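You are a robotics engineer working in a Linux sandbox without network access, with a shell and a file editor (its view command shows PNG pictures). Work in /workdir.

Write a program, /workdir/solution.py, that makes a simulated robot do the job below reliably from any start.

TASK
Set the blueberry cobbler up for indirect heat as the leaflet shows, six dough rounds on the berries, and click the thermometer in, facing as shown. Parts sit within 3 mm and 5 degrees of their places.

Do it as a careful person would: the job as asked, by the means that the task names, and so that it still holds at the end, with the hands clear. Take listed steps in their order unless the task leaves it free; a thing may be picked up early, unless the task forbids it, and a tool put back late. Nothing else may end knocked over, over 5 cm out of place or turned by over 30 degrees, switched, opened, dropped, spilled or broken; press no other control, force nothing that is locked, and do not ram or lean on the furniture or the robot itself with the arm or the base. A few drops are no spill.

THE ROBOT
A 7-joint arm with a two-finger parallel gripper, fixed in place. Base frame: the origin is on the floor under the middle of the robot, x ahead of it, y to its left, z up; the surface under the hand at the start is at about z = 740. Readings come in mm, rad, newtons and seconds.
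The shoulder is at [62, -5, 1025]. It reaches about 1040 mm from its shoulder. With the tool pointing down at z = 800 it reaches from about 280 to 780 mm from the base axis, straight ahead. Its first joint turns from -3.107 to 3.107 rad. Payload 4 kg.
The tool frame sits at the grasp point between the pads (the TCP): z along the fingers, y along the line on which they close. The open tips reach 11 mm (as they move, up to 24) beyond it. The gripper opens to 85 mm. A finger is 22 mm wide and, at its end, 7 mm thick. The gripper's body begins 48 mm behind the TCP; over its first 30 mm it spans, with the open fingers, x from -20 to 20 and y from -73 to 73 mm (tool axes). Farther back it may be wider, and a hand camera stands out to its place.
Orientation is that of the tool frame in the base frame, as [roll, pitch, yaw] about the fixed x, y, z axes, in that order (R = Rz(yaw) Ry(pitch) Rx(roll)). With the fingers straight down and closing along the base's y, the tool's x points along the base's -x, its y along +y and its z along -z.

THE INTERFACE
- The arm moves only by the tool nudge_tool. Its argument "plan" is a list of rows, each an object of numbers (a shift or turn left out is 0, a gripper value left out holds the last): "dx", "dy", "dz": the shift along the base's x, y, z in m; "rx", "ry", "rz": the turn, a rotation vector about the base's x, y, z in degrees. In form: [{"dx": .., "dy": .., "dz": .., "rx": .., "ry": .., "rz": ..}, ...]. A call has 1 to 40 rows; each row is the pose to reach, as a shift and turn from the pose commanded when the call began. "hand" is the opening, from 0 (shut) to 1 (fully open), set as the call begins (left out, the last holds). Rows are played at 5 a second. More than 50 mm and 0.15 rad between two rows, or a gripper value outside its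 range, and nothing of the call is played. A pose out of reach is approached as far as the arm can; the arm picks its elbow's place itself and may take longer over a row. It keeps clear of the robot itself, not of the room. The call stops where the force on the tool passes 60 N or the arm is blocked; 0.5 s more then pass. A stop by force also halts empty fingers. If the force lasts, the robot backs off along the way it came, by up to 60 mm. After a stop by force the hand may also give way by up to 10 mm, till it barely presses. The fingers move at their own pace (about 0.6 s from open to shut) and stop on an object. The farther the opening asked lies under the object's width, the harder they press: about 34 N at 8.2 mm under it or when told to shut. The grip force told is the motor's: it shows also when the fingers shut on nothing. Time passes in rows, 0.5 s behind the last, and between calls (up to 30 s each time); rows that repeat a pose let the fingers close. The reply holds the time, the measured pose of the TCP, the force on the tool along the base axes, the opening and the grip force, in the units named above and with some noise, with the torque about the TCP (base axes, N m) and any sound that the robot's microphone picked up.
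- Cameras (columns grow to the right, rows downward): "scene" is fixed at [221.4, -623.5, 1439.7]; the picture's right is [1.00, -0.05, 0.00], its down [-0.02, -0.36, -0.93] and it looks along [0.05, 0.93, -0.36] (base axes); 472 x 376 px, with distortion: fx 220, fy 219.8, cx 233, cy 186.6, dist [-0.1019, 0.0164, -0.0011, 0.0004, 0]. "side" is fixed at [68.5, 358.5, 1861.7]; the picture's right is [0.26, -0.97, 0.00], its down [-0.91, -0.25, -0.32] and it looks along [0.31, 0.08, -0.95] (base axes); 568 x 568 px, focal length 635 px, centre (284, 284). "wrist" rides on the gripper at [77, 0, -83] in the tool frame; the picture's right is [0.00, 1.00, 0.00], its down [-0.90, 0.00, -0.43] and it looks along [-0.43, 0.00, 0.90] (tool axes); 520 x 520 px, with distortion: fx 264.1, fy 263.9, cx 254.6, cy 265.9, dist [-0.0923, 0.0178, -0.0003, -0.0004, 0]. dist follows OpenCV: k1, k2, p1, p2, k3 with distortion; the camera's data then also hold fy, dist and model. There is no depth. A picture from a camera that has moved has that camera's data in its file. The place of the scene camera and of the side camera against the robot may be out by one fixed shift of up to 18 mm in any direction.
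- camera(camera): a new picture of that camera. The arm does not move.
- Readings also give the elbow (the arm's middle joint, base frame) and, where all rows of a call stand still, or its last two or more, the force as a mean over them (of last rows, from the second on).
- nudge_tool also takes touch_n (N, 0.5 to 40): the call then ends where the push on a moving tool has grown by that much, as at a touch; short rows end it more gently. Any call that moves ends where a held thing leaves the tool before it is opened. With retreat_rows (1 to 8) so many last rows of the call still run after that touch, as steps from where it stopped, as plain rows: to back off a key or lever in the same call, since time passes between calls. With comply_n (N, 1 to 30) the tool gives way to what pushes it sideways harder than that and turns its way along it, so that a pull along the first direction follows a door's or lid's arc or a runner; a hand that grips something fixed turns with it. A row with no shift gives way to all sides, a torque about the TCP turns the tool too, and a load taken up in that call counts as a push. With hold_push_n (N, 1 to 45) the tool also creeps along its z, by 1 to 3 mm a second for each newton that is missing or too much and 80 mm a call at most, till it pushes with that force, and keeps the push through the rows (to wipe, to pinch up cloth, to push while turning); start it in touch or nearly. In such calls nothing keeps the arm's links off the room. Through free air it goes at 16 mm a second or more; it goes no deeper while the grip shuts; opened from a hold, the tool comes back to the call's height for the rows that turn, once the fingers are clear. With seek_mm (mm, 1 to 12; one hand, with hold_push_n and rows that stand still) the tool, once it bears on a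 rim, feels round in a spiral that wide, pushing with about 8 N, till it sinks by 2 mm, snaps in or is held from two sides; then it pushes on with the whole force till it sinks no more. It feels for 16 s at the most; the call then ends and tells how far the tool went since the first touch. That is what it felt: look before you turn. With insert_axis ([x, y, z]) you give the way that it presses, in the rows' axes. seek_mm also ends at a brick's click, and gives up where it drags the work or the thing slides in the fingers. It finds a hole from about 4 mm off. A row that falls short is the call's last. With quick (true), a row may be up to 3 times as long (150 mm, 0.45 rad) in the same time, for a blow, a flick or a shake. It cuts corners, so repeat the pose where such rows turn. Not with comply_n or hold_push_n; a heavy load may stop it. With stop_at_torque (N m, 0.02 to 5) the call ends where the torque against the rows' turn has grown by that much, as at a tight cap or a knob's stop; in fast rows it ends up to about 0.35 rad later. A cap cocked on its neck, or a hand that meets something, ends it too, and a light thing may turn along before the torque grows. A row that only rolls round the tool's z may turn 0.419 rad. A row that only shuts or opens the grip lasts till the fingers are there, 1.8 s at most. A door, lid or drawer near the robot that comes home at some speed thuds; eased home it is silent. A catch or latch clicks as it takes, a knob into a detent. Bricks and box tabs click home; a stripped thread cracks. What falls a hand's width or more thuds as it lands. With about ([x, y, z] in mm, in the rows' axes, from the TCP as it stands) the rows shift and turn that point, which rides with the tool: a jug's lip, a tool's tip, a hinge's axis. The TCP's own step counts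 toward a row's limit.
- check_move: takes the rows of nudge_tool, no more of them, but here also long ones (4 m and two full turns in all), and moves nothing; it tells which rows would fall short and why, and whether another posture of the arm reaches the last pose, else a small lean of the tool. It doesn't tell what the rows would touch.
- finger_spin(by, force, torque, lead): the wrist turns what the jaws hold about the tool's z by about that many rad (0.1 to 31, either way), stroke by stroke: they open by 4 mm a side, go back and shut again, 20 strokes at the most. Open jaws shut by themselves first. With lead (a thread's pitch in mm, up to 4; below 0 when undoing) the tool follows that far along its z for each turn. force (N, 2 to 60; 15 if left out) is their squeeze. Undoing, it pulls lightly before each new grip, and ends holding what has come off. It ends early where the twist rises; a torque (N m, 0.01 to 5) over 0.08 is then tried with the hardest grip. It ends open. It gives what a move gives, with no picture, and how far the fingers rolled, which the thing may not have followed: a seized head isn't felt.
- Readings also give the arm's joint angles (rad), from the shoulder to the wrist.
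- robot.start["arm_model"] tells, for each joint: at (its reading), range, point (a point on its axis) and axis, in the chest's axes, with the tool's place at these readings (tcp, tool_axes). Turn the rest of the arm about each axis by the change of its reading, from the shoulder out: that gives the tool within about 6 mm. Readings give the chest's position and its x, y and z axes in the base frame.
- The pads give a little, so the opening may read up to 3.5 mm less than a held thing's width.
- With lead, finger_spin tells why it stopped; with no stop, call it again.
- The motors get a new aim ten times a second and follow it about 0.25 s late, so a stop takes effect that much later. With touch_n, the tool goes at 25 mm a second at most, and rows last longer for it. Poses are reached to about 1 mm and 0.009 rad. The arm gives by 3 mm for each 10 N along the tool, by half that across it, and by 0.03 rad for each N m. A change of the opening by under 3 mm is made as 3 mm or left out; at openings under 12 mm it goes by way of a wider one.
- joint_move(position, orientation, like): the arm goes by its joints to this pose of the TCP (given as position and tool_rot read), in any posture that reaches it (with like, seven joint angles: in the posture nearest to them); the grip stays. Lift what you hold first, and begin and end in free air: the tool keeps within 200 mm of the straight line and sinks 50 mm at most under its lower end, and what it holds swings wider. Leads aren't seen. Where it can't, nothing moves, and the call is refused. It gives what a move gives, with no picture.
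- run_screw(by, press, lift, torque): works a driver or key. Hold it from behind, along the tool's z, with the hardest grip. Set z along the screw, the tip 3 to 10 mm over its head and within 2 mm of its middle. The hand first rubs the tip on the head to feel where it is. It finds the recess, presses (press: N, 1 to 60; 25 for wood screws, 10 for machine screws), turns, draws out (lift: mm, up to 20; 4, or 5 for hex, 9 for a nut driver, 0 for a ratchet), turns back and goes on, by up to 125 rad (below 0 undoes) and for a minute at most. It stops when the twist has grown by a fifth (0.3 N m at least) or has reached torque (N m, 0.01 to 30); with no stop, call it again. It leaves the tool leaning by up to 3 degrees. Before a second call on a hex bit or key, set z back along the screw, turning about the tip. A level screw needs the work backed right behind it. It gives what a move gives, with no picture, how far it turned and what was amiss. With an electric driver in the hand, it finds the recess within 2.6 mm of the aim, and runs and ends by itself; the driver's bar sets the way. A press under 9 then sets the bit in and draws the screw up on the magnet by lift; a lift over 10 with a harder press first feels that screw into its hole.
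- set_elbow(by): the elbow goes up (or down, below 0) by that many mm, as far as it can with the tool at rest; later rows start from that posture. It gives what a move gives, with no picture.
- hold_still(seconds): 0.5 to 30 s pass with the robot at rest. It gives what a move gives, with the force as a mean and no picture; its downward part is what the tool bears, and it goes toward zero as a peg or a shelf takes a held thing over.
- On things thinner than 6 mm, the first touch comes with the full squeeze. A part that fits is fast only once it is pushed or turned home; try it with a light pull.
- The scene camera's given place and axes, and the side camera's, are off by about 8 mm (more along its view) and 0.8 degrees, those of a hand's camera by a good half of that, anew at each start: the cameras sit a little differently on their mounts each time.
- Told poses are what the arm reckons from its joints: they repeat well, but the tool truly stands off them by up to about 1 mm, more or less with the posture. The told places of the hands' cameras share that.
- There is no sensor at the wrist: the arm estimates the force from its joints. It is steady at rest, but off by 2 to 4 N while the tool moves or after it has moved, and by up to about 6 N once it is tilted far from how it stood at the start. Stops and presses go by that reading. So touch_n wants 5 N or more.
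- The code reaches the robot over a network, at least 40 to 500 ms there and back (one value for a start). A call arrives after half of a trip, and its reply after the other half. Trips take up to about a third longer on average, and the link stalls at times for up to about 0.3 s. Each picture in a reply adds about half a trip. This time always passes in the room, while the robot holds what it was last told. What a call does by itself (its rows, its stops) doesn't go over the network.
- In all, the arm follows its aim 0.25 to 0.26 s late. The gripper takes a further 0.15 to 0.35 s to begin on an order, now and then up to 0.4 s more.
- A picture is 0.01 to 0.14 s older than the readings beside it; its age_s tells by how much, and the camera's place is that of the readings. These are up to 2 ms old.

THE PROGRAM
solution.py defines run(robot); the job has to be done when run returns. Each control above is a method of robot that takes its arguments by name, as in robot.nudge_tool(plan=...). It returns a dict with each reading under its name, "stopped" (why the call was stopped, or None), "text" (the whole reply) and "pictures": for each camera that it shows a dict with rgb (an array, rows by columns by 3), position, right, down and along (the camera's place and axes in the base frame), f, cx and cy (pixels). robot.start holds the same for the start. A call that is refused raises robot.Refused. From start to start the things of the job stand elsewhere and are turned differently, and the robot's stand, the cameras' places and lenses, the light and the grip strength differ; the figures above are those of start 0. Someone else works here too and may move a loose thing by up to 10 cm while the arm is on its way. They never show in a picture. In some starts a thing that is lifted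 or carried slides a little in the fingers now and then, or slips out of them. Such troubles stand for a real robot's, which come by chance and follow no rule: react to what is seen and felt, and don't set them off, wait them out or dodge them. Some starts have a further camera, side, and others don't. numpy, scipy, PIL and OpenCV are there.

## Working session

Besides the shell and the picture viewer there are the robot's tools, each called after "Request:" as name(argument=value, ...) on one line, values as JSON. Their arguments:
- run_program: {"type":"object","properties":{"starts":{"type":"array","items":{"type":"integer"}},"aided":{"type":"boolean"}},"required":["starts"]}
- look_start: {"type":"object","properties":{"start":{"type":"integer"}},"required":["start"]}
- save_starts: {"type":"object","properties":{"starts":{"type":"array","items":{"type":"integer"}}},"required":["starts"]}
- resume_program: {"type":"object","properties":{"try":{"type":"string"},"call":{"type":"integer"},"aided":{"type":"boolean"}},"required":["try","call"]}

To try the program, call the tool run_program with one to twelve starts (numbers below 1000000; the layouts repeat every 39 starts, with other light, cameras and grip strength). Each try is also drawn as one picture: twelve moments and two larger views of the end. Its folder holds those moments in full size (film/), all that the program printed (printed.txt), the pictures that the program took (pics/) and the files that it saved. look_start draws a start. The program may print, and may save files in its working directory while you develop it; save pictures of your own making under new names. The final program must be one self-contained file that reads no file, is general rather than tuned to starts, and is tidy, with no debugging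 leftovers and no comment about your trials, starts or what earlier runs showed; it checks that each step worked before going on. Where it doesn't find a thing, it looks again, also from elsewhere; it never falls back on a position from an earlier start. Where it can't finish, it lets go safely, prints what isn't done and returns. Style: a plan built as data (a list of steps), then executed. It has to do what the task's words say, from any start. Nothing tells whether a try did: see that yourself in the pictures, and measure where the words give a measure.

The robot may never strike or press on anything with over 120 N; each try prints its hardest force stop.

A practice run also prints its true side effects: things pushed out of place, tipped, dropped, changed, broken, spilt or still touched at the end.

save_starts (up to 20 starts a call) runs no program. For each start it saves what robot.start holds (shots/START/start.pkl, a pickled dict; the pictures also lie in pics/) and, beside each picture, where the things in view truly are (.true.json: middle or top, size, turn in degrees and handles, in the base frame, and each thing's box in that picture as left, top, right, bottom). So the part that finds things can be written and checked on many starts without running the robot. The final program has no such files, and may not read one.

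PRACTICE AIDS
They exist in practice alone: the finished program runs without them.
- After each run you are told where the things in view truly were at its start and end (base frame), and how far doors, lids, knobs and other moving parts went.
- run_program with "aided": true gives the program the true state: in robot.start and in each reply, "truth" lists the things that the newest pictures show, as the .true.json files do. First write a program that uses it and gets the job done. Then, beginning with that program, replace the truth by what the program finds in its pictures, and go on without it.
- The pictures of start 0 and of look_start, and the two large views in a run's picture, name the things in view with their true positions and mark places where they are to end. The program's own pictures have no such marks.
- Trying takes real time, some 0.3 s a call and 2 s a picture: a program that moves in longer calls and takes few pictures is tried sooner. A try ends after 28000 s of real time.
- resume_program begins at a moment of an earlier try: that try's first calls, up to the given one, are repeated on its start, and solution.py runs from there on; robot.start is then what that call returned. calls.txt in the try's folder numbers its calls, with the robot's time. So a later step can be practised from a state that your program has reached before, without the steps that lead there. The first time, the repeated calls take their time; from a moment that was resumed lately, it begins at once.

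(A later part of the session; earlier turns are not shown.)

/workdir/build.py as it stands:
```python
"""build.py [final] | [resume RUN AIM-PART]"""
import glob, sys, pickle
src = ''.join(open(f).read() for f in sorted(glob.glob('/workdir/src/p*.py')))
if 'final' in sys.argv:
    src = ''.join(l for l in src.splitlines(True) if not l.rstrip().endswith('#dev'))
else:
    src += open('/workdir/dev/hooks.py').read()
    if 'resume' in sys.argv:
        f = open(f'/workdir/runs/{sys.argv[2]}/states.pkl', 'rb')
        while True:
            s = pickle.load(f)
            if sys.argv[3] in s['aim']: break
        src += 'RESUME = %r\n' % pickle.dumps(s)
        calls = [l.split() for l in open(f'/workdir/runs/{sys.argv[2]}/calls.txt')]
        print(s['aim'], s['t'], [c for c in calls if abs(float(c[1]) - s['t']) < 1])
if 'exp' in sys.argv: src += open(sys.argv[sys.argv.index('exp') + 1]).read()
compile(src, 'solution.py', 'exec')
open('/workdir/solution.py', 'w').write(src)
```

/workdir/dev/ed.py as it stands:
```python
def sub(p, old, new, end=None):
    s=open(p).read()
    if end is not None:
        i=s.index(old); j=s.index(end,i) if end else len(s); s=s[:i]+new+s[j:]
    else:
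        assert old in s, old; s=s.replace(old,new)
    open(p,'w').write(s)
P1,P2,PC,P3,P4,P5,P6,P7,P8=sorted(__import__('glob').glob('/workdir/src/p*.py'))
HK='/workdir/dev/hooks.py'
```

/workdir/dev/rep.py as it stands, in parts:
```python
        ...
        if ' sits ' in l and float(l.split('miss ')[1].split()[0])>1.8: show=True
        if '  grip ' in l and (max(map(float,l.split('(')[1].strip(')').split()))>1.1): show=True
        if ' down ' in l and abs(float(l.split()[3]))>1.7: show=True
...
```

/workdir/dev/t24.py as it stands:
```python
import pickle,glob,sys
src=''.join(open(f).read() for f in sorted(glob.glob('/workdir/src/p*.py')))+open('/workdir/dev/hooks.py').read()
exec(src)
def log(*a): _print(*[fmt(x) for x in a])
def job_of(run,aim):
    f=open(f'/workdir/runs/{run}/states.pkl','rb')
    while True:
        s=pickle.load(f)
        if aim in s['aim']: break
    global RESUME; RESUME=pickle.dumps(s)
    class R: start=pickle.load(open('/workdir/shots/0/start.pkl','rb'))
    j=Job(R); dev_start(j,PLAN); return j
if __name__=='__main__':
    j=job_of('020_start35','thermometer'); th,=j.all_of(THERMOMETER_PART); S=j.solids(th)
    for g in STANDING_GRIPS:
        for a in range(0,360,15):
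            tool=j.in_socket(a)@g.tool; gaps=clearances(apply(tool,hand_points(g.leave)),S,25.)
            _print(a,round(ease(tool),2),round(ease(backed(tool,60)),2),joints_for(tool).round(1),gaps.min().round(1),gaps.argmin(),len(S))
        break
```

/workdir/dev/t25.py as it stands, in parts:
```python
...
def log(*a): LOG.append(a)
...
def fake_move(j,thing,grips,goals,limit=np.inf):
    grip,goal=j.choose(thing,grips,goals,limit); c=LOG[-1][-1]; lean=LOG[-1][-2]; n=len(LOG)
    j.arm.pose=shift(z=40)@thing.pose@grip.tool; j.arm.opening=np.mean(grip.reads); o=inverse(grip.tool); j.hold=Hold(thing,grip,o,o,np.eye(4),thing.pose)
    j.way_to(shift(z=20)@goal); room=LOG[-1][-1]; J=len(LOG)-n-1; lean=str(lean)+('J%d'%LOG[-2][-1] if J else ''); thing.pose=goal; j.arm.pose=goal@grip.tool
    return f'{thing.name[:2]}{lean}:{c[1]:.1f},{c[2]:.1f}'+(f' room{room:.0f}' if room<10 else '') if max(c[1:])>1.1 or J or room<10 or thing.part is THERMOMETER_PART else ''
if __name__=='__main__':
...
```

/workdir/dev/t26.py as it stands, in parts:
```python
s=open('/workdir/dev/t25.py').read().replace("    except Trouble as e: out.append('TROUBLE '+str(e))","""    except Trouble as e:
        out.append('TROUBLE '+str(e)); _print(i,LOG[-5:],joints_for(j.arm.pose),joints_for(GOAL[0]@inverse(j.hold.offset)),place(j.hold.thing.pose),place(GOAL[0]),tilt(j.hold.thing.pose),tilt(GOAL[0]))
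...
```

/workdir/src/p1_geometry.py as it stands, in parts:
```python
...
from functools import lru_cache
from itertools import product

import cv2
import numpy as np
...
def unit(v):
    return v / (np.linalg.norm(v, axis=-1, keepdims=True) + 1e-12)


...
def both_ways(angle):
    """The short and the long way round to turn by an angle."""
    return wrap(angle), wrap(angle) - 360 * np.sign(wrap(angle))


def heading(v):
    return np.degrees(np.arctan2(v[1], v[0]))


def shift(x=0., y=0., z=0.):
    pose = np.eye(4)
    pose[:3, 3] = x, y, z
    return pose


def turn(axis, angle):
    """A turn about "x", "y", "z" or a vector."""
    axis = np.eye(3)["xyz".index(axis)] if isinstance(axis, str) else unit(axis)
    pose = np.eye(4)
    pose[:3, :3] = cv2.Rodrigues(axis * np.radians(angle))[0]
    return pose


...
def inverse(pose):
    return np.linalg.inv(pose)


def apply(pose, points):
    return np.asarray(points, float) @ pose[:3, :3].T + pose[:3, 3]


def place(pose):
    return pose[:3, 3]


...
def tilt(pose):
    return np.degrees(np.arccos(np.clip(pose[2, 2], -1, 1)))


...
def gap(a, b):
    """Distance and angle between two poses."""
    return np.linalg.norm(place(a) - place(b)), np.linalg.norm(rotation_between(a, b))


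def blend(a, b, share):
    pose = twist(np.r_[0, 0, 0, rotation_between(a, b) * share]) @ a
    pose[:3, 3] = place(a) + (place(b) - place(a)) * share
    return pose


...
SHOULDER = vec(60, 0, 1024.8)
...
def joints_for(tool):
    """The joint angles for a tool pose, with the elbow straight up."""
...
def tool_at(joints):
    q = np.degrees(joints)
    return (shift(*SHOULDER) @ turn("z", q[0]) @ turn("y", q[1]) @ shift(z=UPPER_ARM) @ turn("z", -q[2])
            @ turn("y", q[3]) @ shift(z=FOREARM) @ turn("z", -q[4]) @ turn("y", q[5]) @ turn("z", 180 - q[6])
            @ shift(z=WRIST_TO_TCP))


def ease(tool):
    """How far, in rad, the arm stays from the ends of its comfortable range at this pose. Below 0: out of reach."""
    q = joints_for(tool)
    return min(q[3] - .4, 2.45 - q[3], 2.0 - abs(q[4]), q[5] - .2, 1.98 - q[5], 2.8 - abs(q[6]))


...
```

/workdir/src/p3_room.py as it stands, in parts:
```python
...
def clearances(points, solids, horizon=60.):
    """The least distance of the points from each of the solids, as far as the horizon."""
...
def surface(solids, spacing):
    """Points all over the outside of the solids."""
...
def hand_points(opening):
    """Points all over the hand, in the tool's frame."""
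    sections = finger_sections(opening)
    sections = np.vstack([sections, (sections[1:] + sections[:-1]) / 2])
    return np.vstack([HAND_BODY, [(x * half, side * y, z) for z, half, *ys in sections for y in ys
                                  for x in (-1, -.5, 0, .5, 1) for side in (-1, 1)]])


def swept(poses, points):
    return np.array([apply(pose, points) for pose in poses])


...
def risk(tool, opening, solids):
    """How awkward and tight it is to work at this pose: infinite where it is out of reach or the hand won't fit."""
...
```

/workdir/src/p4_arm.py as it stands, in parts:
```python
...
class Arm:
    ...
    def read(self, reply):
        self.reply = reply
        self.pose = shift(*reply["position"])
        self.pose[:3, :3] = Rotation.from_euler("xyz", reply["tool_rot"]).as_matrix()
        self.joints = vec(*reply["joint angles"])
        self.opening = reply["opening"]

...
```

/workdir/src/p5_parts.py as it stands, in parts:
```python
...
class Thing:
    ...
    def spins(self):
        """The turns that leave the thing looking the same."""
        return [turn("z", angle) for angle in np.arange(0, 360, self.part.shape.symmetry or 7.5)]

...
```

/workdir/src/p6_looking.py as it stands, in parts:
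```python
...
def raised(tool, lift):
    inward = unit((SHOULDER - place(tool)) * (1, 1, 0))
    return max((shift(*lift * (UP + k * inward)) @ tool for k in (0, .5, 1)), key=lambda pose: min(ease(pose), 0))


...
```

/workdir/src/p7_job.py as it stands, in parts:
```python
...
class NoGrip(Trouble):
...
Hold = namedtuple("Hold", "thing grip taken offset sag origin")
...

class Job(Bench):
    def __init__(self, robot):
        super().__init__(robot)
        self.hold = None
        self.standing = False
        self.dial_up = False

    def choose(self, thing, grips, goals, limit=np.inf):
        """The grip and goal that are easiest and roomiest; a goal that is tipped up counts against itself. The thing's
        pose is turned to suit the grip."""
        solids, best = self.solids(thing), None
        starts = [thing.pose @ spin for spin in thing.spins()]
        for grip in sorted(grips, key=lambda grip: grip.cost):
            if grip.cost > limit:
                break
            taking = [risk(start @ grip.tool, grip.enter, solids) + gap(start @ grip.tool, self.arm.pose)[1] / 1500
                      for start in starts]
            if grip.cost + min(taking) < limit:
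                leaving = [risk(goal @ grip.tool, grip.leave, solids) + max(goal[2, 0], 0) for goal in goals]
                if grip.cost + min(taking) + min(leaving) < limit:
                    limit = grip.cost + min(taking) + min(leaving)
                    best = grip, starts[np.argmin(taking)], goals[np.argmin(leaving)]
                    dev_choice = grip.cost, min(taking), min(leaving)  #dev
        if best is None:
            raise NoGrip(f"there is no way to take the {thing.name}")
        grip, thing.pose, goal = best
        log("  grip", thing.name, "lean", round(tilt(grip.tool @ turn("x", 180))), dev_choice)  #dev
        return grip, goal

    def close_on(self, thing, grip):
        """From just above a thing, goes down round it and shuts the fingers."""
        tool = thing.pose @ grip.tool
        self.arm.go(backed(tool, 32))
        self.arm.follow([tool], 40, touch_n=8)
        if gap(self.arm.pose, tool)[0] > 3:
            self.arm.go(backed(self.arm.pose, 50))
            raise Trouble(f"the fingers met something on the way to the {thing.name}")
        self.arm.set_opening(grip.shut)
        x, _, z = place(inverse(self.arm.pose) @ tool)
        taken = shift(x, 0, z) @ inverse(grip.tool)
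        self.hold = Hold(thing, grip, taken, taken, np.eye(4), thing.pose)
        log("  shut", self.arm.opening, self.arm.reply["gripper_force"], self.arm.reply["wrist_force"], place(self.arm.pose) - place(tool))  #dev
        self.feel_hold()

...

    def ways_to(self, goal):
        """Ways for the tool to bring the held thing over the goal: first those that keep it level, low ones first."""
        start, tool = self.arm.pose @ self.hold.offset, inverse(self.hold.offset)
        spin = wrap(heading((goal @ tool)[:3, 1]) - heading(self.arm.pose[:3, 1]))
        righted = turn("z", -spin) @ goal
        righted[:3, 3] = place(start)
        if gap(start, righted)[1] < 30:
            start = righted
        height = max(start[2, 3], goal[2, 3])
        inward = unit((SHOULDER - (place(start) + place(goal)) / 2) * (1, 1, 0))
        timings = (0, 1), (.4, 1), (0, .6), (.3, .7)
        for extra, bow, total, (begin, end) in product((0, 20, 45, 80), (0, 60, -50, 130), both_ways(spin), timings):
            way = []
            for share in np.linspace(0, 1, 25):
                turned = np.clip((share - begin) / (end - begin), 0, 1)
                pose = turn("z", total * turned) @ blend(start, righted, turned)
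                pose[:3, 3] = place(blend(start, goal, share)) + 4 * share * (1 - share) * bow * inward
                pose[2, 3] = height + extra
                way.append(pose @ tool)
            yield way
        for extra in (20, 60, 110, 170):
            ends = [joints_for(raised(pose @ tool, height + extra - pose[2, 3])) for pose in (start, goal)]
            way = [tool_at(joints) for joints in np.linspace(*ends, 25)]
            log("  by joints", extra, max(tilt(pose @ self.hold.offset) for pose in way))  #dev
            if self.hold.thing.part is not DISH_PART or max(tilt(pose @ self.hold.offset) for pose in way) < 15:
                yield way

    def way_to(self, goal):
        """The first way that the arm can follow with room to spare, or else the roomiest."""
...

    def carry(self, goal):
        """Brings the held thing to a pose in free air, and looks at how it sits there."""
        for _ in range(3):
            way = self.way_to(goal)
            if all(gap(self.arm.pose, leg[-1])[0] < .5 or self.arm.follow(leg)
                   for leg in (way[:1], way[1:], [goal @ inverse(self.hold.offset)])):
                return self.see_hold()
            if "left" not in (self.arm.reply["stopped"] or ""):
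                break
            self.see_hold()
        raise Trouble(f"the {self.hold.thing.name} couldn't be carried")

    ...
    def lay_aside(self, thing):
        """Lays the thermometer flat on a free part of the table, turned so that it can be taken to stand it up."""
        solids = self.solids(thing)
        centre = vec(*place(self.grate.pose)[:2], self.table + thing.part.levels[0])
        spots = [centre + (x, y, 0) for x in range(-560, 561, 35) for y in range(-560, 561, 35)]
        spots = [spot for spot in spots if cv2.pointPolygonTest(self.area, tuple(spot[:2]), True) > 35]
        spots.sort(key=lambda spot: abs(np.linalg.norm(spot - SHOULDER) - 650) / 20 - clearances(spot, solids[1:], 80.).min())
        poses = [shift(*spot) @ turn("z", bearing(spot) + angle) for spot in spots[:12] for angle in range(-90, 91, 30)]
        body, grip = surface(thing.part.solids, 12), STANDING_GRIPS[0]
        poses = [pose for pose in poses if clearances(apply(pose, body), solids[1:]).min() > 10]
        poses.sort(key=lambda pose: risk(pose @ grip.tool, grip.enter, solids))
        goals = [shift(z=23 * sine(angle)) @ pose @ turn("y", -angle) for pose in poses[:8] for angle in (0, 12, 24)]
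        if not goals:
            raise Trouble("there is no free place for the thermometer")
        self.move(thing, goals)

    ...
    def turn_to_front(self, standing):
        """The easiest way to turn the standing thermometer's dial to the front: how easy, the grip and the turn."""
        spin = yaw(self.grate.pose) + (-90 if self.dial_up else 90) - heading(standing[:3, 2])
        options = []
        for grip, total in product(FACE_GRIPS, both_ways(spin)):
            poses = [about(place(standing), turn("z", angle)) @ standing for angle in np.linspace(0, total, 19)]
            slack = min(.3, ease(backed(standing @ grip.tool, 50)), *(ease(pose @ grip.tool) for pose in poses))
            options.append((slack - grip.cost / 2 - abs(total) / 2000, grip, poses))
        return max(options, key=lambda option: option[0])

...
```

```bash
cd /workdir; cat > /tmp/e.py <<'E'
exec(open('/workdir/dev/ed.py').read())
sub(P7,"    def choose(self, thing",'''    def choose(self, thing, grips, goals, limit=np.inf):
        """The easiest and roomiest grip and goal between which the thing can be carried; a goal that is tipped up
        counts against itself. The thing's pose is turned to suit the grip."""
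        solids, options = self.solids(thing), []
        starts = [thing.pose @ spin for spin in thing.spins()]
        for grip in grips:
            taking = cheapest(starts, lambda start: risk(start @ grip.tool, grip.enter, solids)
                              + gap(start @ grip.tool, self.arm.pose)[1] / 1500)
            leaving = taking and cheapest(goals, lambda goal: risk(goal @ grip.tool, grip.leave, solids)
                                          + max(goal[2, 0], 0))
            for (first, start), (last, goal) in product(taking, leaving):
                wrist = abs(joints_for(start @ grip.tool) - joints_for(goal @ grip.tool))[4:].sum()
                options.append((grip.cost + first + last + wrist / 30, grip, start, goal))
        for cost, grip, start, goal in sorted(options, key=itemgetter(0))[:15]:
            taken = inverse(grip.tool)
            hold = Hold(thing, grip, taken, taken, np.eye(4), start)
            if cost < limit and self.way_to(shift(z=20) @ goal, hold, shift(z=40) @ start @ grip.tool):
                thing.pose = start
                log("  grip", thing.name, "lean", round(tilt(grip.tool @ turn("x", 180))), (grip.cost, cost - grip.cost))  #dev
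                return grip, goal
        raise NoGrip(f"there is no way to take the {thing.name}")

''',"    def close_on")
sub(P7,"    def ways_to(self, goal):",'''    def way_to(self, goal, hold, tool):
        """The first way from this pose of the tool that the arm can follow with room to spare, or else the roomiest."""
        solids = self.solids(hold.thing)
        points = np.vstack([apply(hold.sag @ hold.offset, surface(hold.thing.part.solids, 20)),
                            hand_points(max(hold.grip.shut, hold.grip.reads[0]))])
        best, most = None, 0.
        for way in ways(tool @ hold.offset, goal, hold):
            slack = max(min(0, ease(way[0]), ease(way[-1])) - .03, -.25)
            if any(ease(pose) < slack for pose in way):
                continue
            if abs(np.diff([joints_for(pose) for pose in way], axis=0)).max() > 1:
                continue
            room = clearances(swept(way, points), solids, 20.).min()
            if room > most:
                best, most = way, room
            if room > 13:
                break
        log("  way", most)  #dev
        return best

''',"    def carry(")
sub(P7,"""            way = self.way_to(goal)
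""","""            way = self.way_to(goal, self.hold, self.arm.pose)
            if way is None:
                break
""")
sub(P7,"class Job(Bench):",'''def cheapest(candidates, cost):
    """The three cheapest candidates that are possible at all, each after its cost."""
    priced = sorted(((cost(candidate), candidate) for candidate in candidates), key=itemgetter(0))
    return [pair for pair in priced[:3] if pair[0] < np.inf]


def ways(start, goal, hold):
    """Ways for the tool to bring a held thing over the goal: first those that keep it level, low ones first."""
    tool = inverse(hold.offset)
    spin = heading((goal @ tool)[:3, 1]) - heading((start @ tool)[:3, 1])
    righted = turn("z", -spin) @ goal
    righted[:3, 3] = place(start)
    if gap(start, righted)[1] < 30:
        start = righted
    height = max(start[2, 3], goal[2, 3])
    inward = unit((SHOULDER - (place(start) + place(goal)) / 2) * (1, 1, 0))
    timings = (0, 1), (.4, 1), (0, .6), (.3, .7)
    for extra, bow, total, (begin, end) in product((0, 20, 45, 80), (0, 60, -50, 130), both_ways(spin), timings):
        way = []
        for share in np.linspace(0, 1, 25):
            turned = np.clip((share - begin) / (end - begin), 0, 1)
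            pose = turn("z", total * turned) @ blend(start, righted, turned)
            pose[:3, 3] = place(start) + share * (place(goal) - place(start) + 4 * (1 - share) * bow * inward)
            pose[2, 3] = height + extra
            way.append(pose @ tool)
        yield way
    for extra in (20, 60, 110, 170):
        ends = [joints_for(raised(pose @ tool, height + extra - pose[2, 3])) for pose in (start, goal)]
        way = [tool_at(joints) for joints in np.linspace(*ends, 25)]
        log("  by joints", extra, max(tilt(pose @ hold.offset) for pose in way))  #dev
        if hold.thing.small or max(tilt(pose @ hold.offset) for pose in way) < 15:
            yield way


class Job(Bench):''')
sub(P7,"key=lambda option: option[0])","key=itemgetter(0))")
sub(P1,"from itertools import product\n","from itertools import product\nfrom operator import itemgetter\n")
sub(P7,"spots[:12]","spots[:24]"); sub(P7,"poses[:8]","poses[:14]")
T='/workdir/dev/t25.py'
sub(T,"    j.way_to(shift(z=20)@goal);","    j.way_to(shift(z=20)@goal,j.hold,j.arm.pose);")
sub(T,"{c[1]:.1f},{c[2]:.1f}","{c[1]:.1f}")
sub(T,"max(c[1:])>1.1","c[1]>1.3")
sub('/workdir/dev/rep.py',"strip(')').split()))>1.1","strip(')').split()))>1.5")
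E
python3 /tmp/e.py; python3 build.py; cd dev; time (python3 t25.py 36 33 2 21 26 35 3 34 > /tmp/a.txt 2>&1 & python3 t25.py 0 11 13 16 28 27 38 12 > /tmp/b.txt 2>&1; wait); cat /tmp/a.txt /tmp/b.txt | sed 's/n=1. //'
```

```text
36 aside th45J38:1.2 room1 th50:0.5 face 0.21 170 gap 21
33 aside th0:0.6 th50:0.6 face 0.22 160 gap 21
2 aside th35:1.1 th42:0.4 face 0.26 80 gap 21
21 aside th35J21:0.9 th42:0.8 face 0.21 170 gap 21
26 aside th45:0.9 th42:0.4 face 0.21 170 gap 21
35 aside th0:0.4 th56:1.1 face 0.09 10 gap 17
3 aside th65:0.9 aside th12:0.4 th50:0.5 face 0.22 160 gap 21
34 aside th35:2.4 th50:0.6 face 0.26 90 gap 21
0 th50:0.6 face 0.21 170 gap 21
11 th42:0.4 face 0.26 90 gap 21
13 th42:0.6 face 0.21 170 gap 21
16 aside th55:0.8 th50:0.5 face 0.26 90 gap 21
28 aside th45:1.1 th50:0.6 face 0.26 90 gap 21
27 do35:1.4 th50:0.4 face 0.26 90 gap 21
38 aside th0:0.3 th50:0.5 face 0.22 160 gap 21
12 aside th24:0.7 th50:0.5 face 0.23 150 gap 21
real	2m0.141s
user	3m44.016s
sys	0m0.330s
```

```bash
cd /workdir; cat > /tmp/e.py <<'E'
exec(open('/workdir/dev/ed.py').read())
sub(P7,"def way_to(self, goal, hold, tool):","def way_to(self, goal, hold, tool, least=0.):")
sub(P7,"best, most = None, 0.\n        for way in ways(","best, most = None, least\n        for way in ways(")
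sub(P7,"shift(z=40) @ start @ grip.tool):","shift(z=40) @ start @ grip.tool, 7.):")
sub(P7,"for extra in (20, 60, 110, 170):","for extra in (20, 60, 110, 170, 230):")
sub(P7,"key=itemgetter(0))[:15]:","key=itemgetter(0))[:25]:")
E
python3 /tmp/e.py; python3 build.py; cd dev; time python3 t25.py 36
```

```text
36 aside th45J42:1.2 th50:0.5 face 0.21 170 gap 21
real	0m14.646s
user	0m14.763s
sys	0m0.059s
```

Request:
run_program(starts=[3,35,20,36,34,2], aided=true)

```text
start 3: the program ran to its end; ended at 786 s after 462 calls; force stops 0; side effects: cb round0 broken; picture: runs/022_start3/film.png
truly, at the start (base frame, mm): iron baking grate middle [452.0, -446.0, 757.0], turned 177.0 degrees; heat shield middle [763.0, -410.0, 750.0], turned -86.0 degrees; wire trivet middle [146.0, -566.0, 755.0], turned -121.0 degrees; blueberry dish middle [204.0, -243.0, 766.0], turned 174.0 degrees; dough round middle [588.0, -182.0, 756.0], turned -6.0 degrees; dough round middle [481.0, -210.0, 758.0], turned -160.0 degrees; dough round middle [389.0, -185.0, 758.0], turned -49.0 degrees; dough round middle [598.0, -281.0, 757.0], turned 90.0 degrees; dough round middle [468.0, -293.0, 758.0], turned 88.0 degrees; dough round middle [401.0, -280.0, 758.0], turned -68.0 degrees; grate thermometer middle [841.0, -329.0, 767.0], turned 105.0 degrees; floured board middle [479.0, -247.0, 744.0], turned 177.0 degrees; wooden block middle [735.0, -225.0, 751.0], turned -180.0 degrees
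truly, at the end (base frame, mm): iron baking grate middle [451.0, -446.0, 757.0], turned 177.0 degrees; heat shield middle [464.0, -447.0, 767.0], turned -3.0 degrees; wire trivet middle [464.0, -449.0, 776.0], turned 177.0 degrees; blueberry dish middle [466.0, -448.0, 817.0], turned -3.0 degrees; dough round middle [522.0, -422.0, 835.0], turned -43.0 degrees; dough round middle [463.0, -475.0, 835.0], turned 150.0 degrees; dough round middle [411.0, -418.0, 835.0], turned -66.0 degrees; dough round middle [469.0, -420.0, 835.0], turned 52.0 degrees; dough round middle [407.0, -473.0, 835.0], turned 70.0 degrees; dough round middle [520.0, -479.0, 835.0], turned 11.0 degrees; grate thermometer middle [326.0, -361.0, 798.0], turned 177.0 degrees; floured board middle [479.0, -247.0, 744.0], turned 177.0 degrees; leaflet middle [503.0, -680.0, 873.0], turned 179.0 degrees; wooden block middle [735.0, -225.0, 751.0], turned -180.0 degrees
Trouble with the front left dough round: the dough round isn't in the fingers.
Trouble with the front left dough round: the dough round isn't in the fingers.
Trouble with the thermometer clicked in, facing the front: the thermometer doesn't click in.
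Done.

start 35: the program ran to its end; ended at 813 s after 460 calls; force stops 0; side effects: cb round1 broken; picture: runs/022_start35/film.png
truly, at the start (base frame, mm): iron baking grate middle [494.0, 422.0, 757.0], turned 84.0 degrees; heat shield middle [493.0, 724.0, 750.0], turned 4.0 degrees; wire trivet middle [525.0, 131.0, 755.0], turned -96.0 degrees; blueberry dish middle [317.0, 27.0, 766.0], turned 101.0 degrees; dough round middle [317.0, 345.0, 758.0], turned -25.0 degrees; dough round middle [325.0, 837.0, 750.0], turned -174.0 degrees; dough round middle [242.0, 364.0, 758.0], turned -113.0 degrees; dough round middle [289.0, 591.0, 750.0], turned -51.0 degrees; dough round middle [330.0, 413.0, 758.0], turned 5.0 degrees; dough round middle [274.0, 239.0, 750.0], turned -137.0 degrees; grate thermometer middle [238.0, 422.0, 756.0], turned 36.0 degrees; floured board middle [293.0, 411.0, 744.0], turned -87.0 degrees; wooden block middle [275.0, 685.0, 751.0], turned -90.0 degrees
truly, at the end (base frame, mm): iron baking grate middle [494.0, 422.0, 757.0], turned 84.0 degrees; heat shield middle [493.0, 409.0, 767.0], turned 84.0 degrees; wire trivet middle [492.0, 412.0, 776.0], turned -96.0 degrees; blueberry dish middle [493.0, 409.0, 817.0], turned -96.0 degrees; dough round middle [466.0, 411.0, 835.0], turned -61.0 degrees; dough round middle [521.0, 405.0, 835.0], turned 115.0 degrees; dough round middle [471.0, 467.0, 835.0], turned -142.0 degrees; dough round middle [527.0, 460.0, 835.0], turned -43.0 degrees; dough round middle [459.0, 355.0, 835.0], turned -18.0 degrees; dough round middle [515.0, 350.0, 835.0], turned -129.0 degrees; grate thermometer middle [586.0, 544.0, 798.0], turned 84.0 degrees; floured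 board middle [293.0, 411.0, 744.0], turned -87.0 degrees; leaflet middle [761.0, 452.0, 873.0], turned -85.0 degrees; wooden block middle [275.0, 685.0, 751.0], turned -90.0 degrees
Trouble with the heat shield on the grate: the heat shield isn't where it was.
Trouble with the heat shield on the grate: the heat shield isn't in the fingers.
Trouble with the dish on the trivet: the dish doesn't come to sit in its place.
Trouble with the dish on the trivet: the dish isn't in the fingers.
Trouble with the front middle dough round: the dough round isn't in the fingers.
Trouble with the thermometer clicked in, facing the front: the thermometer isn't in the fingers.
Done.

start 20: the program ran to its end; ended at 514 s after 299 calls; force stops 0; side effects: none; picture: runs/022_start20/film.png
truly, at the start (base frame, mm): iron baking grate middle [640.0, 135.0, 757.0], turned -92.0 degrees; heat shield middle [659.0, 434.0, 750.0], turned -80.0 degrees; wire trivet middle [721.0, -280.0, 755.0], turned -87.0 degrees; blueberry dish middle [442.0, -196.0, 766.0], turned -89.0 degrees; dough round middle [395.0, 301.0, 756.0], turned 126.0 degrees; dough round middle [490.0, 92.0, 758.0], turned 67.0 degrees; dough round middle [461.0, -16.0, 750.0], turned 58.0 degrees; dough round middle [403.0, 479.0, 750.0], turned 31.0 degrees; dough round middle [487.0, 257.0, 758.0], turned -64.0 degrees; dough round middle [672.0, -91.0, 750.0], turned -92.0 degrees; grate thermometer middle [485.0, 524.0, 748.0], turned -83.0 degrees; floured board middle [447.0, 173.0, 744.0], turned -95.0 degrees; wooden block middle [425.0, 385.0, 751.0], turned -90.0 degrees
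truly, at the end (base frame, mm): iron baking grate middle [640.0, 135.0, 757.0], turned -92.0 degrees; heat shield middle [640.0, 150.0, 767.0], turned -92.0 degrees; wire trivet middle [642.0, 150.0, 776.0], turned -93.0 degrees; blueberry dish middle [640.0, 148.0, 817.0], turned 87.0 degrees; dough round middle [667.0, 92.0, 835.0], turned 86.0 degrees; dough round middle [671.0, 203.0, 835.0], turned 9.0 degrees; dough round middle [615.0, 206.0, 835.0], turned 100.0 degrees; dough round middle [669.0, 148.0, 835.0], turned -16.0 degrees; dough round middle [610.0, 93.0, 835.0], turned -142.0 degrees; dough round middle [613.0, 150.0, 835.0], turned -96.0 degrees; grate thermometer middle [557.0, 7.0, 798.0], turned -92.0 degrees; floured board middle [447.0, 173.0, 744.0], turned -95.0 degrees; leaflet middle [892.0, 217.0, 873.0], turned -87.0 degrees; wooden block middle [425.0, 385.0, 751.0], turned -90.0 degrees
Done.

start 36: the program ran to its end; ended at 662 s after 371 calls; force stops 0; side effects: none; picture: runs/022_start36/film.png
truly, at the start (base frame, mm): iron baking grate middle [516.0, -443.0, 757.0], turned -179.0 degrees; heat shield middle [803.0, -411.0, 750.0], turned 179.0 degrees; wire trivet middle [157.0, -461.0, 755.0], turned -7.0 degrees; blueberry dish middle [237.0, -260.0, 766.0], turned -180.0 degrees; dough round middle [624.0, -203.0, 758.0], turned -179.0 degrees; dough round middle [541.0, -163.0, 755.0], turned -64.0 degrees; dough round middle [423.0, -151.0, 750.0], turned 157.0 degrees; dough round middle [645.0, -268.0, 758.0], turned 143.0 degrees; dough round middle [704.0, -192.0, 750.0], turned 24.0 degrees; dough round middle [463.0, -265.0, 758.0], turned -101.0 degrees; grate thermometer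 middle [892.0, -244.0, 748.0], turned -39.0 degrees; floured board middle [549.0, -240.0, 744.0], turned -179.0 degrees; leaflet middle [541.0, -688.0, 873.0], turned 177.0 degrees; wooden block middle [785.0, -225.0, 751.0], turned -180.0 degrees
truly, at the end (base frame, mm): iron baking grate middle [516.0, -443.0, 757.0], turned -179.0 degrees; heat shield middle [531.0, -444.0, 767.0], turned -179.0 degrees; wire trivet middle [530.0, -443.0, 776.0], turned 1.0 degrees; blueberry dish middle [530.0, -443.0, 817.0], turned 1.0 degrees; dough round middle [587.0, -470.0, 835.0], turned 159.0 degrees; dough round middle [474.0, -415.0, 835.0], turned -64.0 degrees; dough round middle [530.0, -416.0, 835.0], turned 110.0 degrees; dough round middle [475.0, -472.0, 835.0], turned 124.0 degrees; dough round middle [530.0, -472.0, 835.0], turned -43.0 degrees; dough round middle [586.0, -413.0, 835.0], turned -108.0 degrees; grate thermometer middle [384.0, -367.0, 798.0], turned -179.0 degrees; floured board middle [549.0, -240.0, 744.0], turned -179.0 degrees; leaflet middle [541.0, -688.0, 873.0], turned 177.0 degrees; wooden block middle [785.0, -225.0, 751.0], turned -180.0 degrees
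Done.

start 34: the program ran to its end; ended at 523 s after 306 calls; force stops 0; side effects: none; picture: runs/022_start34/film.png
truly, at the start (base frame, mm): iron baking grate middle [556.0, 425.0, 757.0], turned -90.0 degrees; heat shield middle [540.0, 724.0, 750.0], turned 0.0 degrees; wire trivet middle [626.0, 45.0, 755.0], turned -173.0 degrees; blueberry dish middle [346.0, 117.0, 766.0], turned -84.0 degrees; dough round middle [308.0, 472.0, 758.0], turned -95.0 degrees; dough round middle [372.0, 608.0, 750.0], turned -176.0 degrees; dough round middle [381.0, 392.0, 758.0], turned -161.0 degrees; dough round middle [382.0, 466.0, 758.0], turned -26.0 degrees; dough round middle [496.0, 213.0, 750.0], turned 148.0 degrees; dough round middle [293.0, 402.0, 758.0], turned -166.0 degrees; grate thermometer middle [357.0, 818.0, 748.0], turned 80.0 degrees; floured board middle [338.0, 393.0, 744.0], turned -95.0 degrees; wooden block middle [325.0, 685.0, 751.0], turned -90.0 degrees
truly, at the end (base frame, mm): iron baking grate middle [556.0, 425.0, 757.0], turned -90.0 degrees; heat shield middle [556.0, 439.0, 767.0], turned 90.0 degrees; wire trivet middle [555.0, 439.0, 776.0], turned -90.0 degrees; blueberry dish middle [555.0, 438.0, 817.0], turned 90.0 degrees; dough round middle [583.0, 496.0, 835.0], turned -109.0 degrees; dough round middle [527.0, 495.0, 835.0], turned 169.0 degrees; dough round middle [583.0, 439.0, 835.0], turned 161.0 degrees; dough round middle [527.0, 382.0, 835.0], turned -34.0 degrees; dough round middle [528.0, 438.0, 835.0], turned 132.0 degrees; dough round middle [583.0, 383.0, 835.0], turned 172.0 degrees; grate thermometer middle [479.0, 295.0, 798.0], turned -89.0 degrees; floured board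 middle [338.0, 393.0, 744.0], turned -95.0 degrees; leaflet middle [784.0, 498.0, 873.0], turned -90.0 degrees; wooden block middle [325.0, 685.0, 751.0], turned -90.0 degrees
Trouble with the thermometer clicked in, facing the front: the arm stopped short (out of reach).
Done.

start 2: the program ran to its end; ended at 631 s after 287 calls; force stops 0; side effects: none; picture: runs/022_start2/film.png
truly, at the start (base frame, mm): iron baking grate middle [497.0, 439.0, 757.0], turned -92.0 degrees; heat shield middle [477.0, 698.0, 750.0], turned 0.0 degrees; wire trivet middle [508.0, 102.0, 755.0], turned -86.0 degrees; blueberry dish middle [315.0, 121.0, 766.0], turned -76.0 degrees; dough round middle [245.0, 613.0, 750.0], turned 101.0 degrees; dough round middle [228.0, 446.0, 758.0], turned 12.0 degrees; dough round middle [250.0, 365.0, 758.0], turned -44.0 degrees; dough round middle [321.0, 509.0, 758.0], turned 98.0 degrees; dough round middle [324.0, 441.0, 758.0], turned 2.0 degrees; dough round middle [327.0, 318.0, 756.0], turned 55.0 degrees; grate thermometer middle [288.0, 808.0, 748.0], turned 145.0 degrees; floured board middle [287.0, 441.0, 744.0], turned -90.0 degrees
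truly, at the end (base frame, mm): iron baking grate middle [497.0, 439.0, 757.0], turned -92.0 degrees; heat shield middle [497.0, 454.0, 767.0], turned 88.0 degrees; wire trivet middle [497.0, 453.0, 776.0], turned -92.0 degrees; blueberry dish middle [496.0, 453.0, 817.0], turned 88.0 degrees; dough round middle [522.0, 397.0, 835.0], turned 69.0 degrees; dough round middle [467.0, 398.0, 835.0], turned -13.0 degrees; dough round middle [470.0, 510.0, 835.0], turned -61.0 degrees; dough round middle [524.0, 453.0, 835.0], turned 43.0 degrees; dough round middle [527.0, 508.0, 835.0], turned -14.0 degrees; dough round middle [469.0, 454.0, 835.0], turned 1.0 degrees; grate thermometer middle [414.0, 311.0, 798.0], turned -92.0 degrees; floured board middle [287.0, 441.0, 744.0], turned -90.0 degrees; leaflet middle [747.0, 448.0, 873.0], turned -80.0 degrees; wooden block middle [275.0, 685.0, 751.0], turned -90.0 degrees
Done.
```

```bash
cd /workdir; python3 dev/rep.py 022 | cut -c1-175
```

```text
##### 022_start2 == None t 630.50
dish on the trivet t  #22 hold (0.68 True [ 1.7 -0.2  5.1] [ 2.1 -0.3 -0. ]) 5.60 28.30 err [-1.4 -2.1 -3.8] yaw 0.3 truetilt 4
dish on the trivet t  #23 hold (0.62 True [-0.1 -0.4  1.3] [ 7.3  0.4 -0.5]) 6.40 28.30 err [ 0.3  0.6 -1.5] yaw 0.8 truetilt 5
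back left dough round nudge 392.50 stopped in row 3: the held thing left the tool; th ()  (0.32 0.51) (0.80 0.40 -0.80) 39.20 7.00
back left dough round nudge 393.60 stopped in row 2: the held thing left the tool; th ()  (0.79 0.11) (0.10 0.50 -0.70) 41.20 4.50
back left dough round #49 sits dish (0 0) 0.76 miss 2.03 [-1.6 -0.4] err [-0.4  0.8  1.1] yaw -0.3 truetilt 0
back right dough roun nudge 439.00 stopped in row 3: the held thing left the tool; th ()  (0.14 0.00) (1.10 -0.60 -0.70) 41.20 1.10
back right dough roun nudge 440.50 stopped in row 3: the held thing left the tool; th ()  (0.57 0.11) (0.70 -0.50 0.40) 44.00 2.80
thermometer clicked i #61 hold (0.95 True [0.5 0.6 1.3] [ 0.  -9.3  1.4]) 46.00 28.60 err [0.3 0.5 2.7] yaw 2.1 truetilt 103
thermometer clicked i socket 0.68 [ 1.1 -0.6  0. ] False
thermometer clicked i nudge 581.20 stopped in row 9: the force on the tool changed by ()  (4.39 0.38) (0.40 -0.50 1.50) 46.00 29.10
thermometer clicked i tip [ 1.3  0.3 -5.5] 1.22
##### 022_start20 == None t 513.40
dish on the trivet t  #22 hold (0.76 True [ 0.4 -0.2  0.7] [-5.1  0.6 -0.2]) 3.60 37.10 err [ 0.2 -0.6  0.4] yaw 0.4 truetilt 6
dish on the trivet t  #23 hold (0.80 True [ 0.4 -0.7  0.9] [-5.3  0.2 -0.1]) 3.60 37.70 err [-1.2  1.1 -0.3] yaw 0.1 truetilt 1
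dish on the trivet t  #24 sits dish (0 0) 0.83 miss 1.92 [-0.  -1.6] err [-0.3 -0.1  1. ] yaw 0.5 truetilt 0
front middle dough ro nudge 181.60 stopped in row 3: the held thing left the tool; th ()  (0.22 0.11) (1.00 -0.60 2.00) 39.90 0.00
front right dough rou #39 sits dish (0 0) 0.89 miss 2.53 [-1.  -1.2] err [-1.   0.5  2.5] yaw 0.1 truetilt 0
back left dough round nudge 321.50 stopped in row 3: the held thing left the tool; th ()  (0.70 0.48) (-1.20 -0.70 3.10) 39.30 3.00
back left dough round #48 down 0.44 -1.79 err [-0.8  1.3  1. ] yaw 0.0 truetilt 0
back left dough round #49 sits dough round (-56 28) 0.87 miss 2.41 [ 0.5 -2.4] err [-1.3 -0.1  1. ] yaw 0.0 truetilt 0
back left dough round grip dough round lean 0 (0.30 1.60)
back left dough round nudge 344.50 stopped in row 3: the held thing left the tool; th ()  (0.52 0.18) (-1.80 0.50 -0.50) 38.90 1.70
back left dough round grip dough round lean 35 (0.35 1.55)
back left dough round #59 sits dish (0 0) 0.76 miss 1.92 [-0.2 -1.5] err [-0.3  0.2  1. ] yaw 0.4 truetilt 0
thermometer clicked i socket 0.78 [ 0.3 -0.4 -0. ] False
thermometer clicked i tip [ 0.4 -0.2 -9.5] 2.90
##### 022_start3 == None t 785.70
ing the parts to be l grip thermometer lean 65 (0.76 2.43)
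ing the parts to be l #14 near thermometer [ 853.2 -324.8  759.2] tilt 43.4 err [1.3 0.7 2.7] yaw 3.1 truetilt 125
ing the parts to be l #16 hold (0.97 True [ 0.4 -0.4  0.2] [ 1.   4.2 18.4]) 45.50 41.20 err [-1.9  2.9  3.1] yaw 12.9 truetilt 95
heat shield on the gr #20 hold (0.91 True [5.3 0.3 0.4] [-2.3 -3.2 -0.1]) 3.20 37.00 err [5.2 0.4 2. ] yaw -0.7 truetilt 1
heat shield on the gr #21 sits heat shield (0 0) 0.68 miss 2.68 [ 2.6 -0.8] err [ 2.7 -0.7  1.4] yaw 0.2 truetilt 0
heat shield on the gr #24 hold (0.89 False [-1.2 -0.3  0.9] [ 0.7 -0.6 -0. ]) 2.90 37.60 err [-3.3  0.8  0.2] yaw 0.2 truetilt 1
heat shield on the gr #25 hold (0.98 False [-0.1  0.1  0.8] [-4.5 -2.8 -0.1]) 2.90 37.10 err [-2.3  0.8  7.5] yaw 0.2 truetilt 1
trivet in the shield  #31 sits trivet (0 0) 0.96 miss 2.07 [-0.6 -2. ] err [-0.1  0.7  0.2] yaw -0.5 truetilt 0
dish on the trivet t  #34 hold (0.73 True [-0.6 -0.5 -0.5] [-4.4  0.4 -0.1]) 3.50 38.80 err [-1.4 -0.6  0.4] yaw 0.4 truetilt 5
dish on the trivet t  #36 sits dish (0 0) 0.85 miss 4.10 [-3.3 -1.4] err [-2.  -0.5  1.2] yaw 0.6 truetilt 0
dish on the trivet t  #39 hold (0.71 True [ 0.6 -0.8  1. ] [-5.7  0.6 -0.6]) 3.50 38.20 err [ 0.1  1.1 -0.1] yaw 0.5 truetilt 6
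dish on the trivet t  #40 hold (0.73 True [ 1.3 -0.8  1. ] [-5.9  0.1 -0.3]) 3.50 38.40 err [0.3 0.6 0.3] yaw -0.0 truetilt 1
dish on the trivet t  #41 sits dish (0 0) 0.83 miss 3.01 [-2.3 -1.5] err [-2.1 -0.1  1.2] yaw -0.2 truetilt 0
dish on the trivet t  #44 hold (0.69 True [ 0.3 -0.7  0.9] [-4.2  0.4 -0.5]) 4.10 38.40 err [ 0.1  0.7 -0.1] yaw 0.4 truetilt 4
dish on the trivet t  #45 hold (0.71 True [ 0.  -0.8 -0.2] [-4.9  0.3 -0.5]) 3.50 38.30 err [0.1 1.  0.8] yaw 0.3 truetilt 2
front middle dough ro #50 down 0.42 -2.87 err [-1.3  3.2  0.2] yaw 0.0 truetilt 4
front middle dough ro #52 sits dough round (0 -28) 0.83 miss 1.87 [ 1.8 -0.5] err [-1.5  0.8  1.2] yaw 0.0 truetilt 0
front left dough roun #55 near dough round [ 583.4 -180.9  745.7] tilt 17.4 err [-2.1 -0.5 -0.8] yaw 0.0 truetilt 20
front left dough roun nudge 368.80 stopped in row 3: the held thing left the tool; th ()  (0.73 0.00) (0.70 0.60 1.80) 39.70 0.50
front left dough roun lost 39.10 0.10
front left dough roun !! Trouble with the front left dough round: the dough round isn't in the fingers.
front left dough roun nudge 397.50 stopped in row 3: the held thing left the tool; th ()  (0.51 0.06) (1.70 -0.30 1.70) 38.90 0.90
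front left dough roun lost 38.90 0.50
front left dough roun !! Trouble with the front left dough round: the dough round isn't in the fingers.
front left dough roun #63 near dough round [ 582.4 -184.   743.5] tilt 9.3 err [-1.5 -1.4 -2.6] yaw 0.0 truetilt 19
front left dough roun nudge 417.60 stopped in row 3: the held thing left the tool; th ()  (0.62 0.00) (1.20 0.20 -0.20) 39.10 0.90
front left dough roun #65 sits dough round (-56 -28) 0.52 miss 2.40 [ 0.  -2.4] err [-0.4  1.1  1.2] yaw 0.0 truetilt 2
front left dough roun grip dough round lean 45 (0.45 1.79)
front left dough roun #68 near dough round [ 518.1 -425.5  823. ] tilt 9.1 err [-2.6  0.3 -2.1] yaw 0.0 truetilt 2
front right dough rou nudge 497.80 stopped in row 3: the held thing left the tool; th ()  (0.22 0.11) (-0.60 -1.30 1.90) 39.10 1.10
front right dough rou #75 sits dough round (56 -28) 0.87 miss 2.05 [-0.3 -2. ] err [-1.3 -0.1  1.2] yaw 0.0 truetilt 0
back middle dough rou #80 sits dough round (0 28) 0.84 miss 2.36 [-1.3 -2. ] err [-1.3  0.5  1.2] yaw 0.0 truetilt 0
back middle dough rou nudge 566.50 stopped in row 3: the held thing left the tool; th ()  (0.54 0.16) (1.40 1.20 1.70) 39.70 1.10
back right dough roun #95 sits dough round (56 28) 0.74 miss 1.86 [-1.3 -1.3] err [-1.   0.   1.2] yaw 0.0 truetilt 0
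thermometer clicked i socket 0.65 [-0.3  1.4  0. ] False
thermometer clicked i nudge 703.40 stopped in row 10: the force on the tool changed b ()  (4.83 0.51) (1.70 1.10 1.00) 46.10 41.40
thermometer clicked i tip [ 0.4 -0.9 -5.9] 0.88
thermometer clicked i nudge 744.30 stopped in row 12: the force on the tool changed b ()  (10.53 0.45) (-0.30 0.20 2.10) 0.00 34.20
thermometer clicked i poke True 3.48
thermometer clicked i !! Trouble with the thermometer clicked in, facing the front: the thermometer doesn't click in.
##### 022_start34 == None t 523.20
dish on the trivet t  #24 sits dish (0 0) 0.87 miss 2.44 [-1.3 -1.6] err [-0.2 -1.3  0.6] yaw -0.1 truetilt 0
thermometer clicked i grip thermometer lean 35 (0.53 2.58)
thermometer clicked i elbow (156.10 407.10 1071.10) [ 1.4  1.5  0.   0.3  0.5  1.  -0.9]
thermometer clicked i elbow (466.00 -107.10 1050.10) [-0.2  1.5 -1.4  0.5  0.9  1.9  2.2]
thermometer clicked i #66 hold (1.00 True [-0.3 -0.1  0.9] [  0.   -0.1 -14. ]) 45.90 31.50 err [-3.1  0.2  1.3] yaw -14.3 truetilt 91
thermometer clicked i nudge 431.10 None () reach! (3.92 0.48) (1.50 0.40 -1.40) 45.90 32.00
thermometer clicked i nudge 434.10 None () reach! (14.11 0.52) (1.60 -1.00 -1.30) 58.50 0.10
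thermometer clicked i !! Trouble with the thermometer clicked in, facing the front: the arm stopped short (out of reach).
thermometer clicked i socket 0.52 [-0.5 -0.3  0. ] False
thermometer clicked i nudge 478.70 stopped in row 11: the force on the tool changed b ()  (2.21 0.42) (0.40 -0.70 -5.10) 45.90 31.80
thermometer clicked i tip [ 1.1  0.2 -7.9] 1.48
##### 022_start35 == None t 812.40
heat shield on the gr !! Trouble with the heat shield on the grate: the heat shield isn't where it was.
heat shield on the gr nudge 82.20 stopped in row 6: the held thing left the tool; th ()  (0.51 0.13) (2.20 -0.40 -0.50) 0.00 30.60
heat shield on the gr lost 0.00 30.60
heat shield on the gr !! Trouble with the heat shield on the grate: the heat shield isn't in the fingers.
trivet in the shield  #22 hold (0.85 True [4.2 0.4 1.4] [0.5 0.1 0.3]) 48.00 37.80 err [ 4.4  0.  -2.1] yaw -0.2 truetilt 0
dish on the trivet t  #27 hold (0.69 True [ 0.6 -0.4 -0.1] [-5.2  0.6 -0.4]) 3.60 34.70 err [ 0.5 -1.2 -0.9] yaw 0.3 truetilt 6
dish on the trivet t  #28 hold (0.75 True [ 0.9 -0.7  1.8] [ 4.2  0.6 -0.5]) 4.80 36.10 err [-1.7  1.6  0.9] yaw 0.4 truetilt 7
dish on the trivet t  nudge 196.20 stopped in row 4: the force on the tool changed by ()  (6.64 0.34) (1.00 -0.90 -3.50) 5.10 36.40
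dish on the trivet t  #29 sits dish (0 0) 0.88 miss 2.66 [2.3 0.1] err [ 0.2  0.2 -0.3] yaw -0.4 truetilt 0
dish on the trivet t  #32 hold (0.63 True [-0.2 -0.6  0.7] [-3.2  0.5 -0.5]) 3.90 35.00 err [-0.1  1.4 -0.9] yaw 0.6 truetilt 3
dish on the trivet t  #33 hold (0.84 True [ 0.3 -0.8  0.6] [-5.8  0.3 -0.4]) 3.60 34.50 err [-0.6  2.  -1. ] yaw 0.1 truetilt 3
dish on the trivet t  #38 hold (0.79 True [-0.5 -0.8  0.6] [-5.   1.5 -0.5]) 3.90 35.10 err [-0.4  1.2 -1. ] yaw 0.8 truetilt 5
dish on the trivet t  #42 hold (0.79 True [-0.4 -0.7  0.9] [-5.1  0.8 -0.7]) 3.90 34.20 err [-0.4  1.6 -0.9] yaw 0.8 truetilt 5
dish on the trivet t  #43 hold (0.83 True [-0.4 -0.5  0.2] [-5.5  0.8 -0.5]) 3.60 34.30 err [-0.6  1.1 -0.6] yaw 0.3 truetilt 1
dish on the trivet t  !! Trouble with the dish on the trivet: the dish doesn't come to sit in its place.
dish on the trivet t  #47 hold (0.82 True [ 1.1 -0.9  0.8] [-5.7  0.7 -0.5]) 3.60 34.30 err [-0.3  1.6 -1.3] yaw 0.4 truetilt 5
dish on the trivet t  nudge 310.50 stopped in row 3: the held thing left the tool; th ()  (1.42 0.50) (0.40 0.00 -0.40) 0.00 30.40
dish on the trivet t  lost 0.00 30.40
dish on the trivet t  !! Trouble with the dish on the trivet: the dish isn't in the fingers.
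dish on the trivet t  #52 hold (0.66 True [ 0.1 -0.7  1.2] [-3.2  0.1 -0.2]) 4.50 35.80 err [-0.2  1.5 -1.7] yaw -0.2 truetilt 3
dish on the trivet t  #53 sits dish (0 0) 0.84 miss 2.14 [ 0.6 -0.7] err [ 0.3 -0.5 -0.3] yaw -0.5 truetilt 0
front middle dough ro nudge 360.80 stopped in row 6: the held thing left the tool; th ()  (0.30 0.29) (2.20 -0.80 -1.50) 38.40 0.00
front middle dough ro lost 38.40 0.00
front middle dough ro !! Trouble with the front middle dough round: the dough round isn't in the fingers.
front middle dough ro #61 near dough round [328.7 838.8 737.8] tilt 7.6 err [ 0.4  0.2 -2.3] yaw 0.0 truetilt 0
back middle dough rou nudge 502.80 stopped in row 3: the held thing left the tool; th ()  (0.92 0.47) (1.30 -1.30 0.90) 39.60 2.20
back left dough round #83 sits dough round (0 -28) 0.49 miss 2.16 [0.8 1. ] err [ 0.1  0.2 -0.3] yaw 0.0 truetilt 0
back right dough roun nudge 575.60 stopped in row 3: the held thing left the tool; th ()  (0.00 0.00) (2.10 0.50 0.70) 39.60 1.50
thermometer clicked i nudge 630.70 stopped in row 7: the held thing left the tool; th ()  (357.41 37.39) (0.60 -0.20 -0.10) 30.30 0.00
thermometer clicked i lost 30.30 0.00
thermometer clicked i !! Trouble with the thermometer clicked in, facing the front: the thermometer isn't in the fingers.
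thermometer clicked i socket 0.77 [0.9 0.2 0. ] False
thermometer clicked i tip [ 1.   0.1 -5.9] 0.38
last look over the co #110 sits dough round (0 -28) 0.62 miss 3.15 [1.2 1.9] err [ 0.7  1.  -0.3] yaw 0.0 truetilt 0
last look over the co grip dough round lean 35 (0.35 1.67)
last look over the co grip dough round lean 35 (0.35 1.69)
last look over the co nudge 796.10 stopped in row 3: the held thing left the tool; th ()  (0.65 0.26) (1.10 1.10 1.90) 38.70 0.90
last look over the co nudge 796.80 stopped in row 1: the held thing left the tool; th ()  (0.00 0.06) (1.30 1.20 1.90) 38.70 0.90
##### 022_start36 == None t 661.70
dish on the trivet t  #24 sits dish (0 0) 0.92 miss 2.79 [-2.7  0.5] err [-0.5  0.1  1.1] yaw -0.2 truetilt 0
dish on the trivet t  #28 hold (0.69 True [ 1.7 -0.4  6.5] [ 1.  -0.3  0.1]) 5.60 30.60 err [ 1.4 -2.3 -5.3] yaw -0.2 truetilt 3
dish on the trivet t  #32 hold (0.71 True [ 1.7 -0.4 -0.3] [ 2.5 -0.2  0.1]) 5.30 30.10 err [ 0.9  1.4 -0.4] yaw -0.1 truetilt 2
dish on the trivet t  #33 hold (0.69 True [ 1.1 -0.6  2.9] [ 5.3 -0.1 -0.1]) 5.90 31.10 err [ 0.2 -0.5 -2.6] yaw 0.0 truetilt 3
back left dough round nudge 386.90 stopped in row 3: the held thing left the tool; th ()  (0.47 0.11) (0.80 0.30 1.90) 39.50 1.00
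back left dough round #59 sits dough round (-56 28) 0.71 miss 2.28 [-0.4  1.9] err [-0.8  0.7 -0.4] yaw 0.0 truetilt 0
back left dough round grip dough round lean 24 (0.24 2.22)
back left dough round grip dough round lean 24 (0.54 3.03)
back left dough round grip dough round lean 35 (0.35 2.83)
back left dough round nudge 457.70 stopped in row 3: the held thing left the tool; th ()  (0.51 0.08) (0.10 2.20 1.50) 39.20 1.70
thermometer clicked i way 7.00
thermometer clicked i way 7.00
thermometer clicked i #81 hold (0.65 True [-0.  -0.4 -0.7] [0.2 2.9 7.5]) 45.10 31.90 err [1.  1.7 3. ] yaw -1.0 truetilt 85
thermometer clicked i socket 0.71 [-0.2 -1.7  0. ] False
thermometer clicked i nudge 618.30 stopped in row 10: the force on the tool changed b ()  (3.83 0.28) (-1.60 -0.10 -0.50) 45.90 31.50
thermometer clicked i tip [ 0.2  1.2 -6.5] 1.79
```

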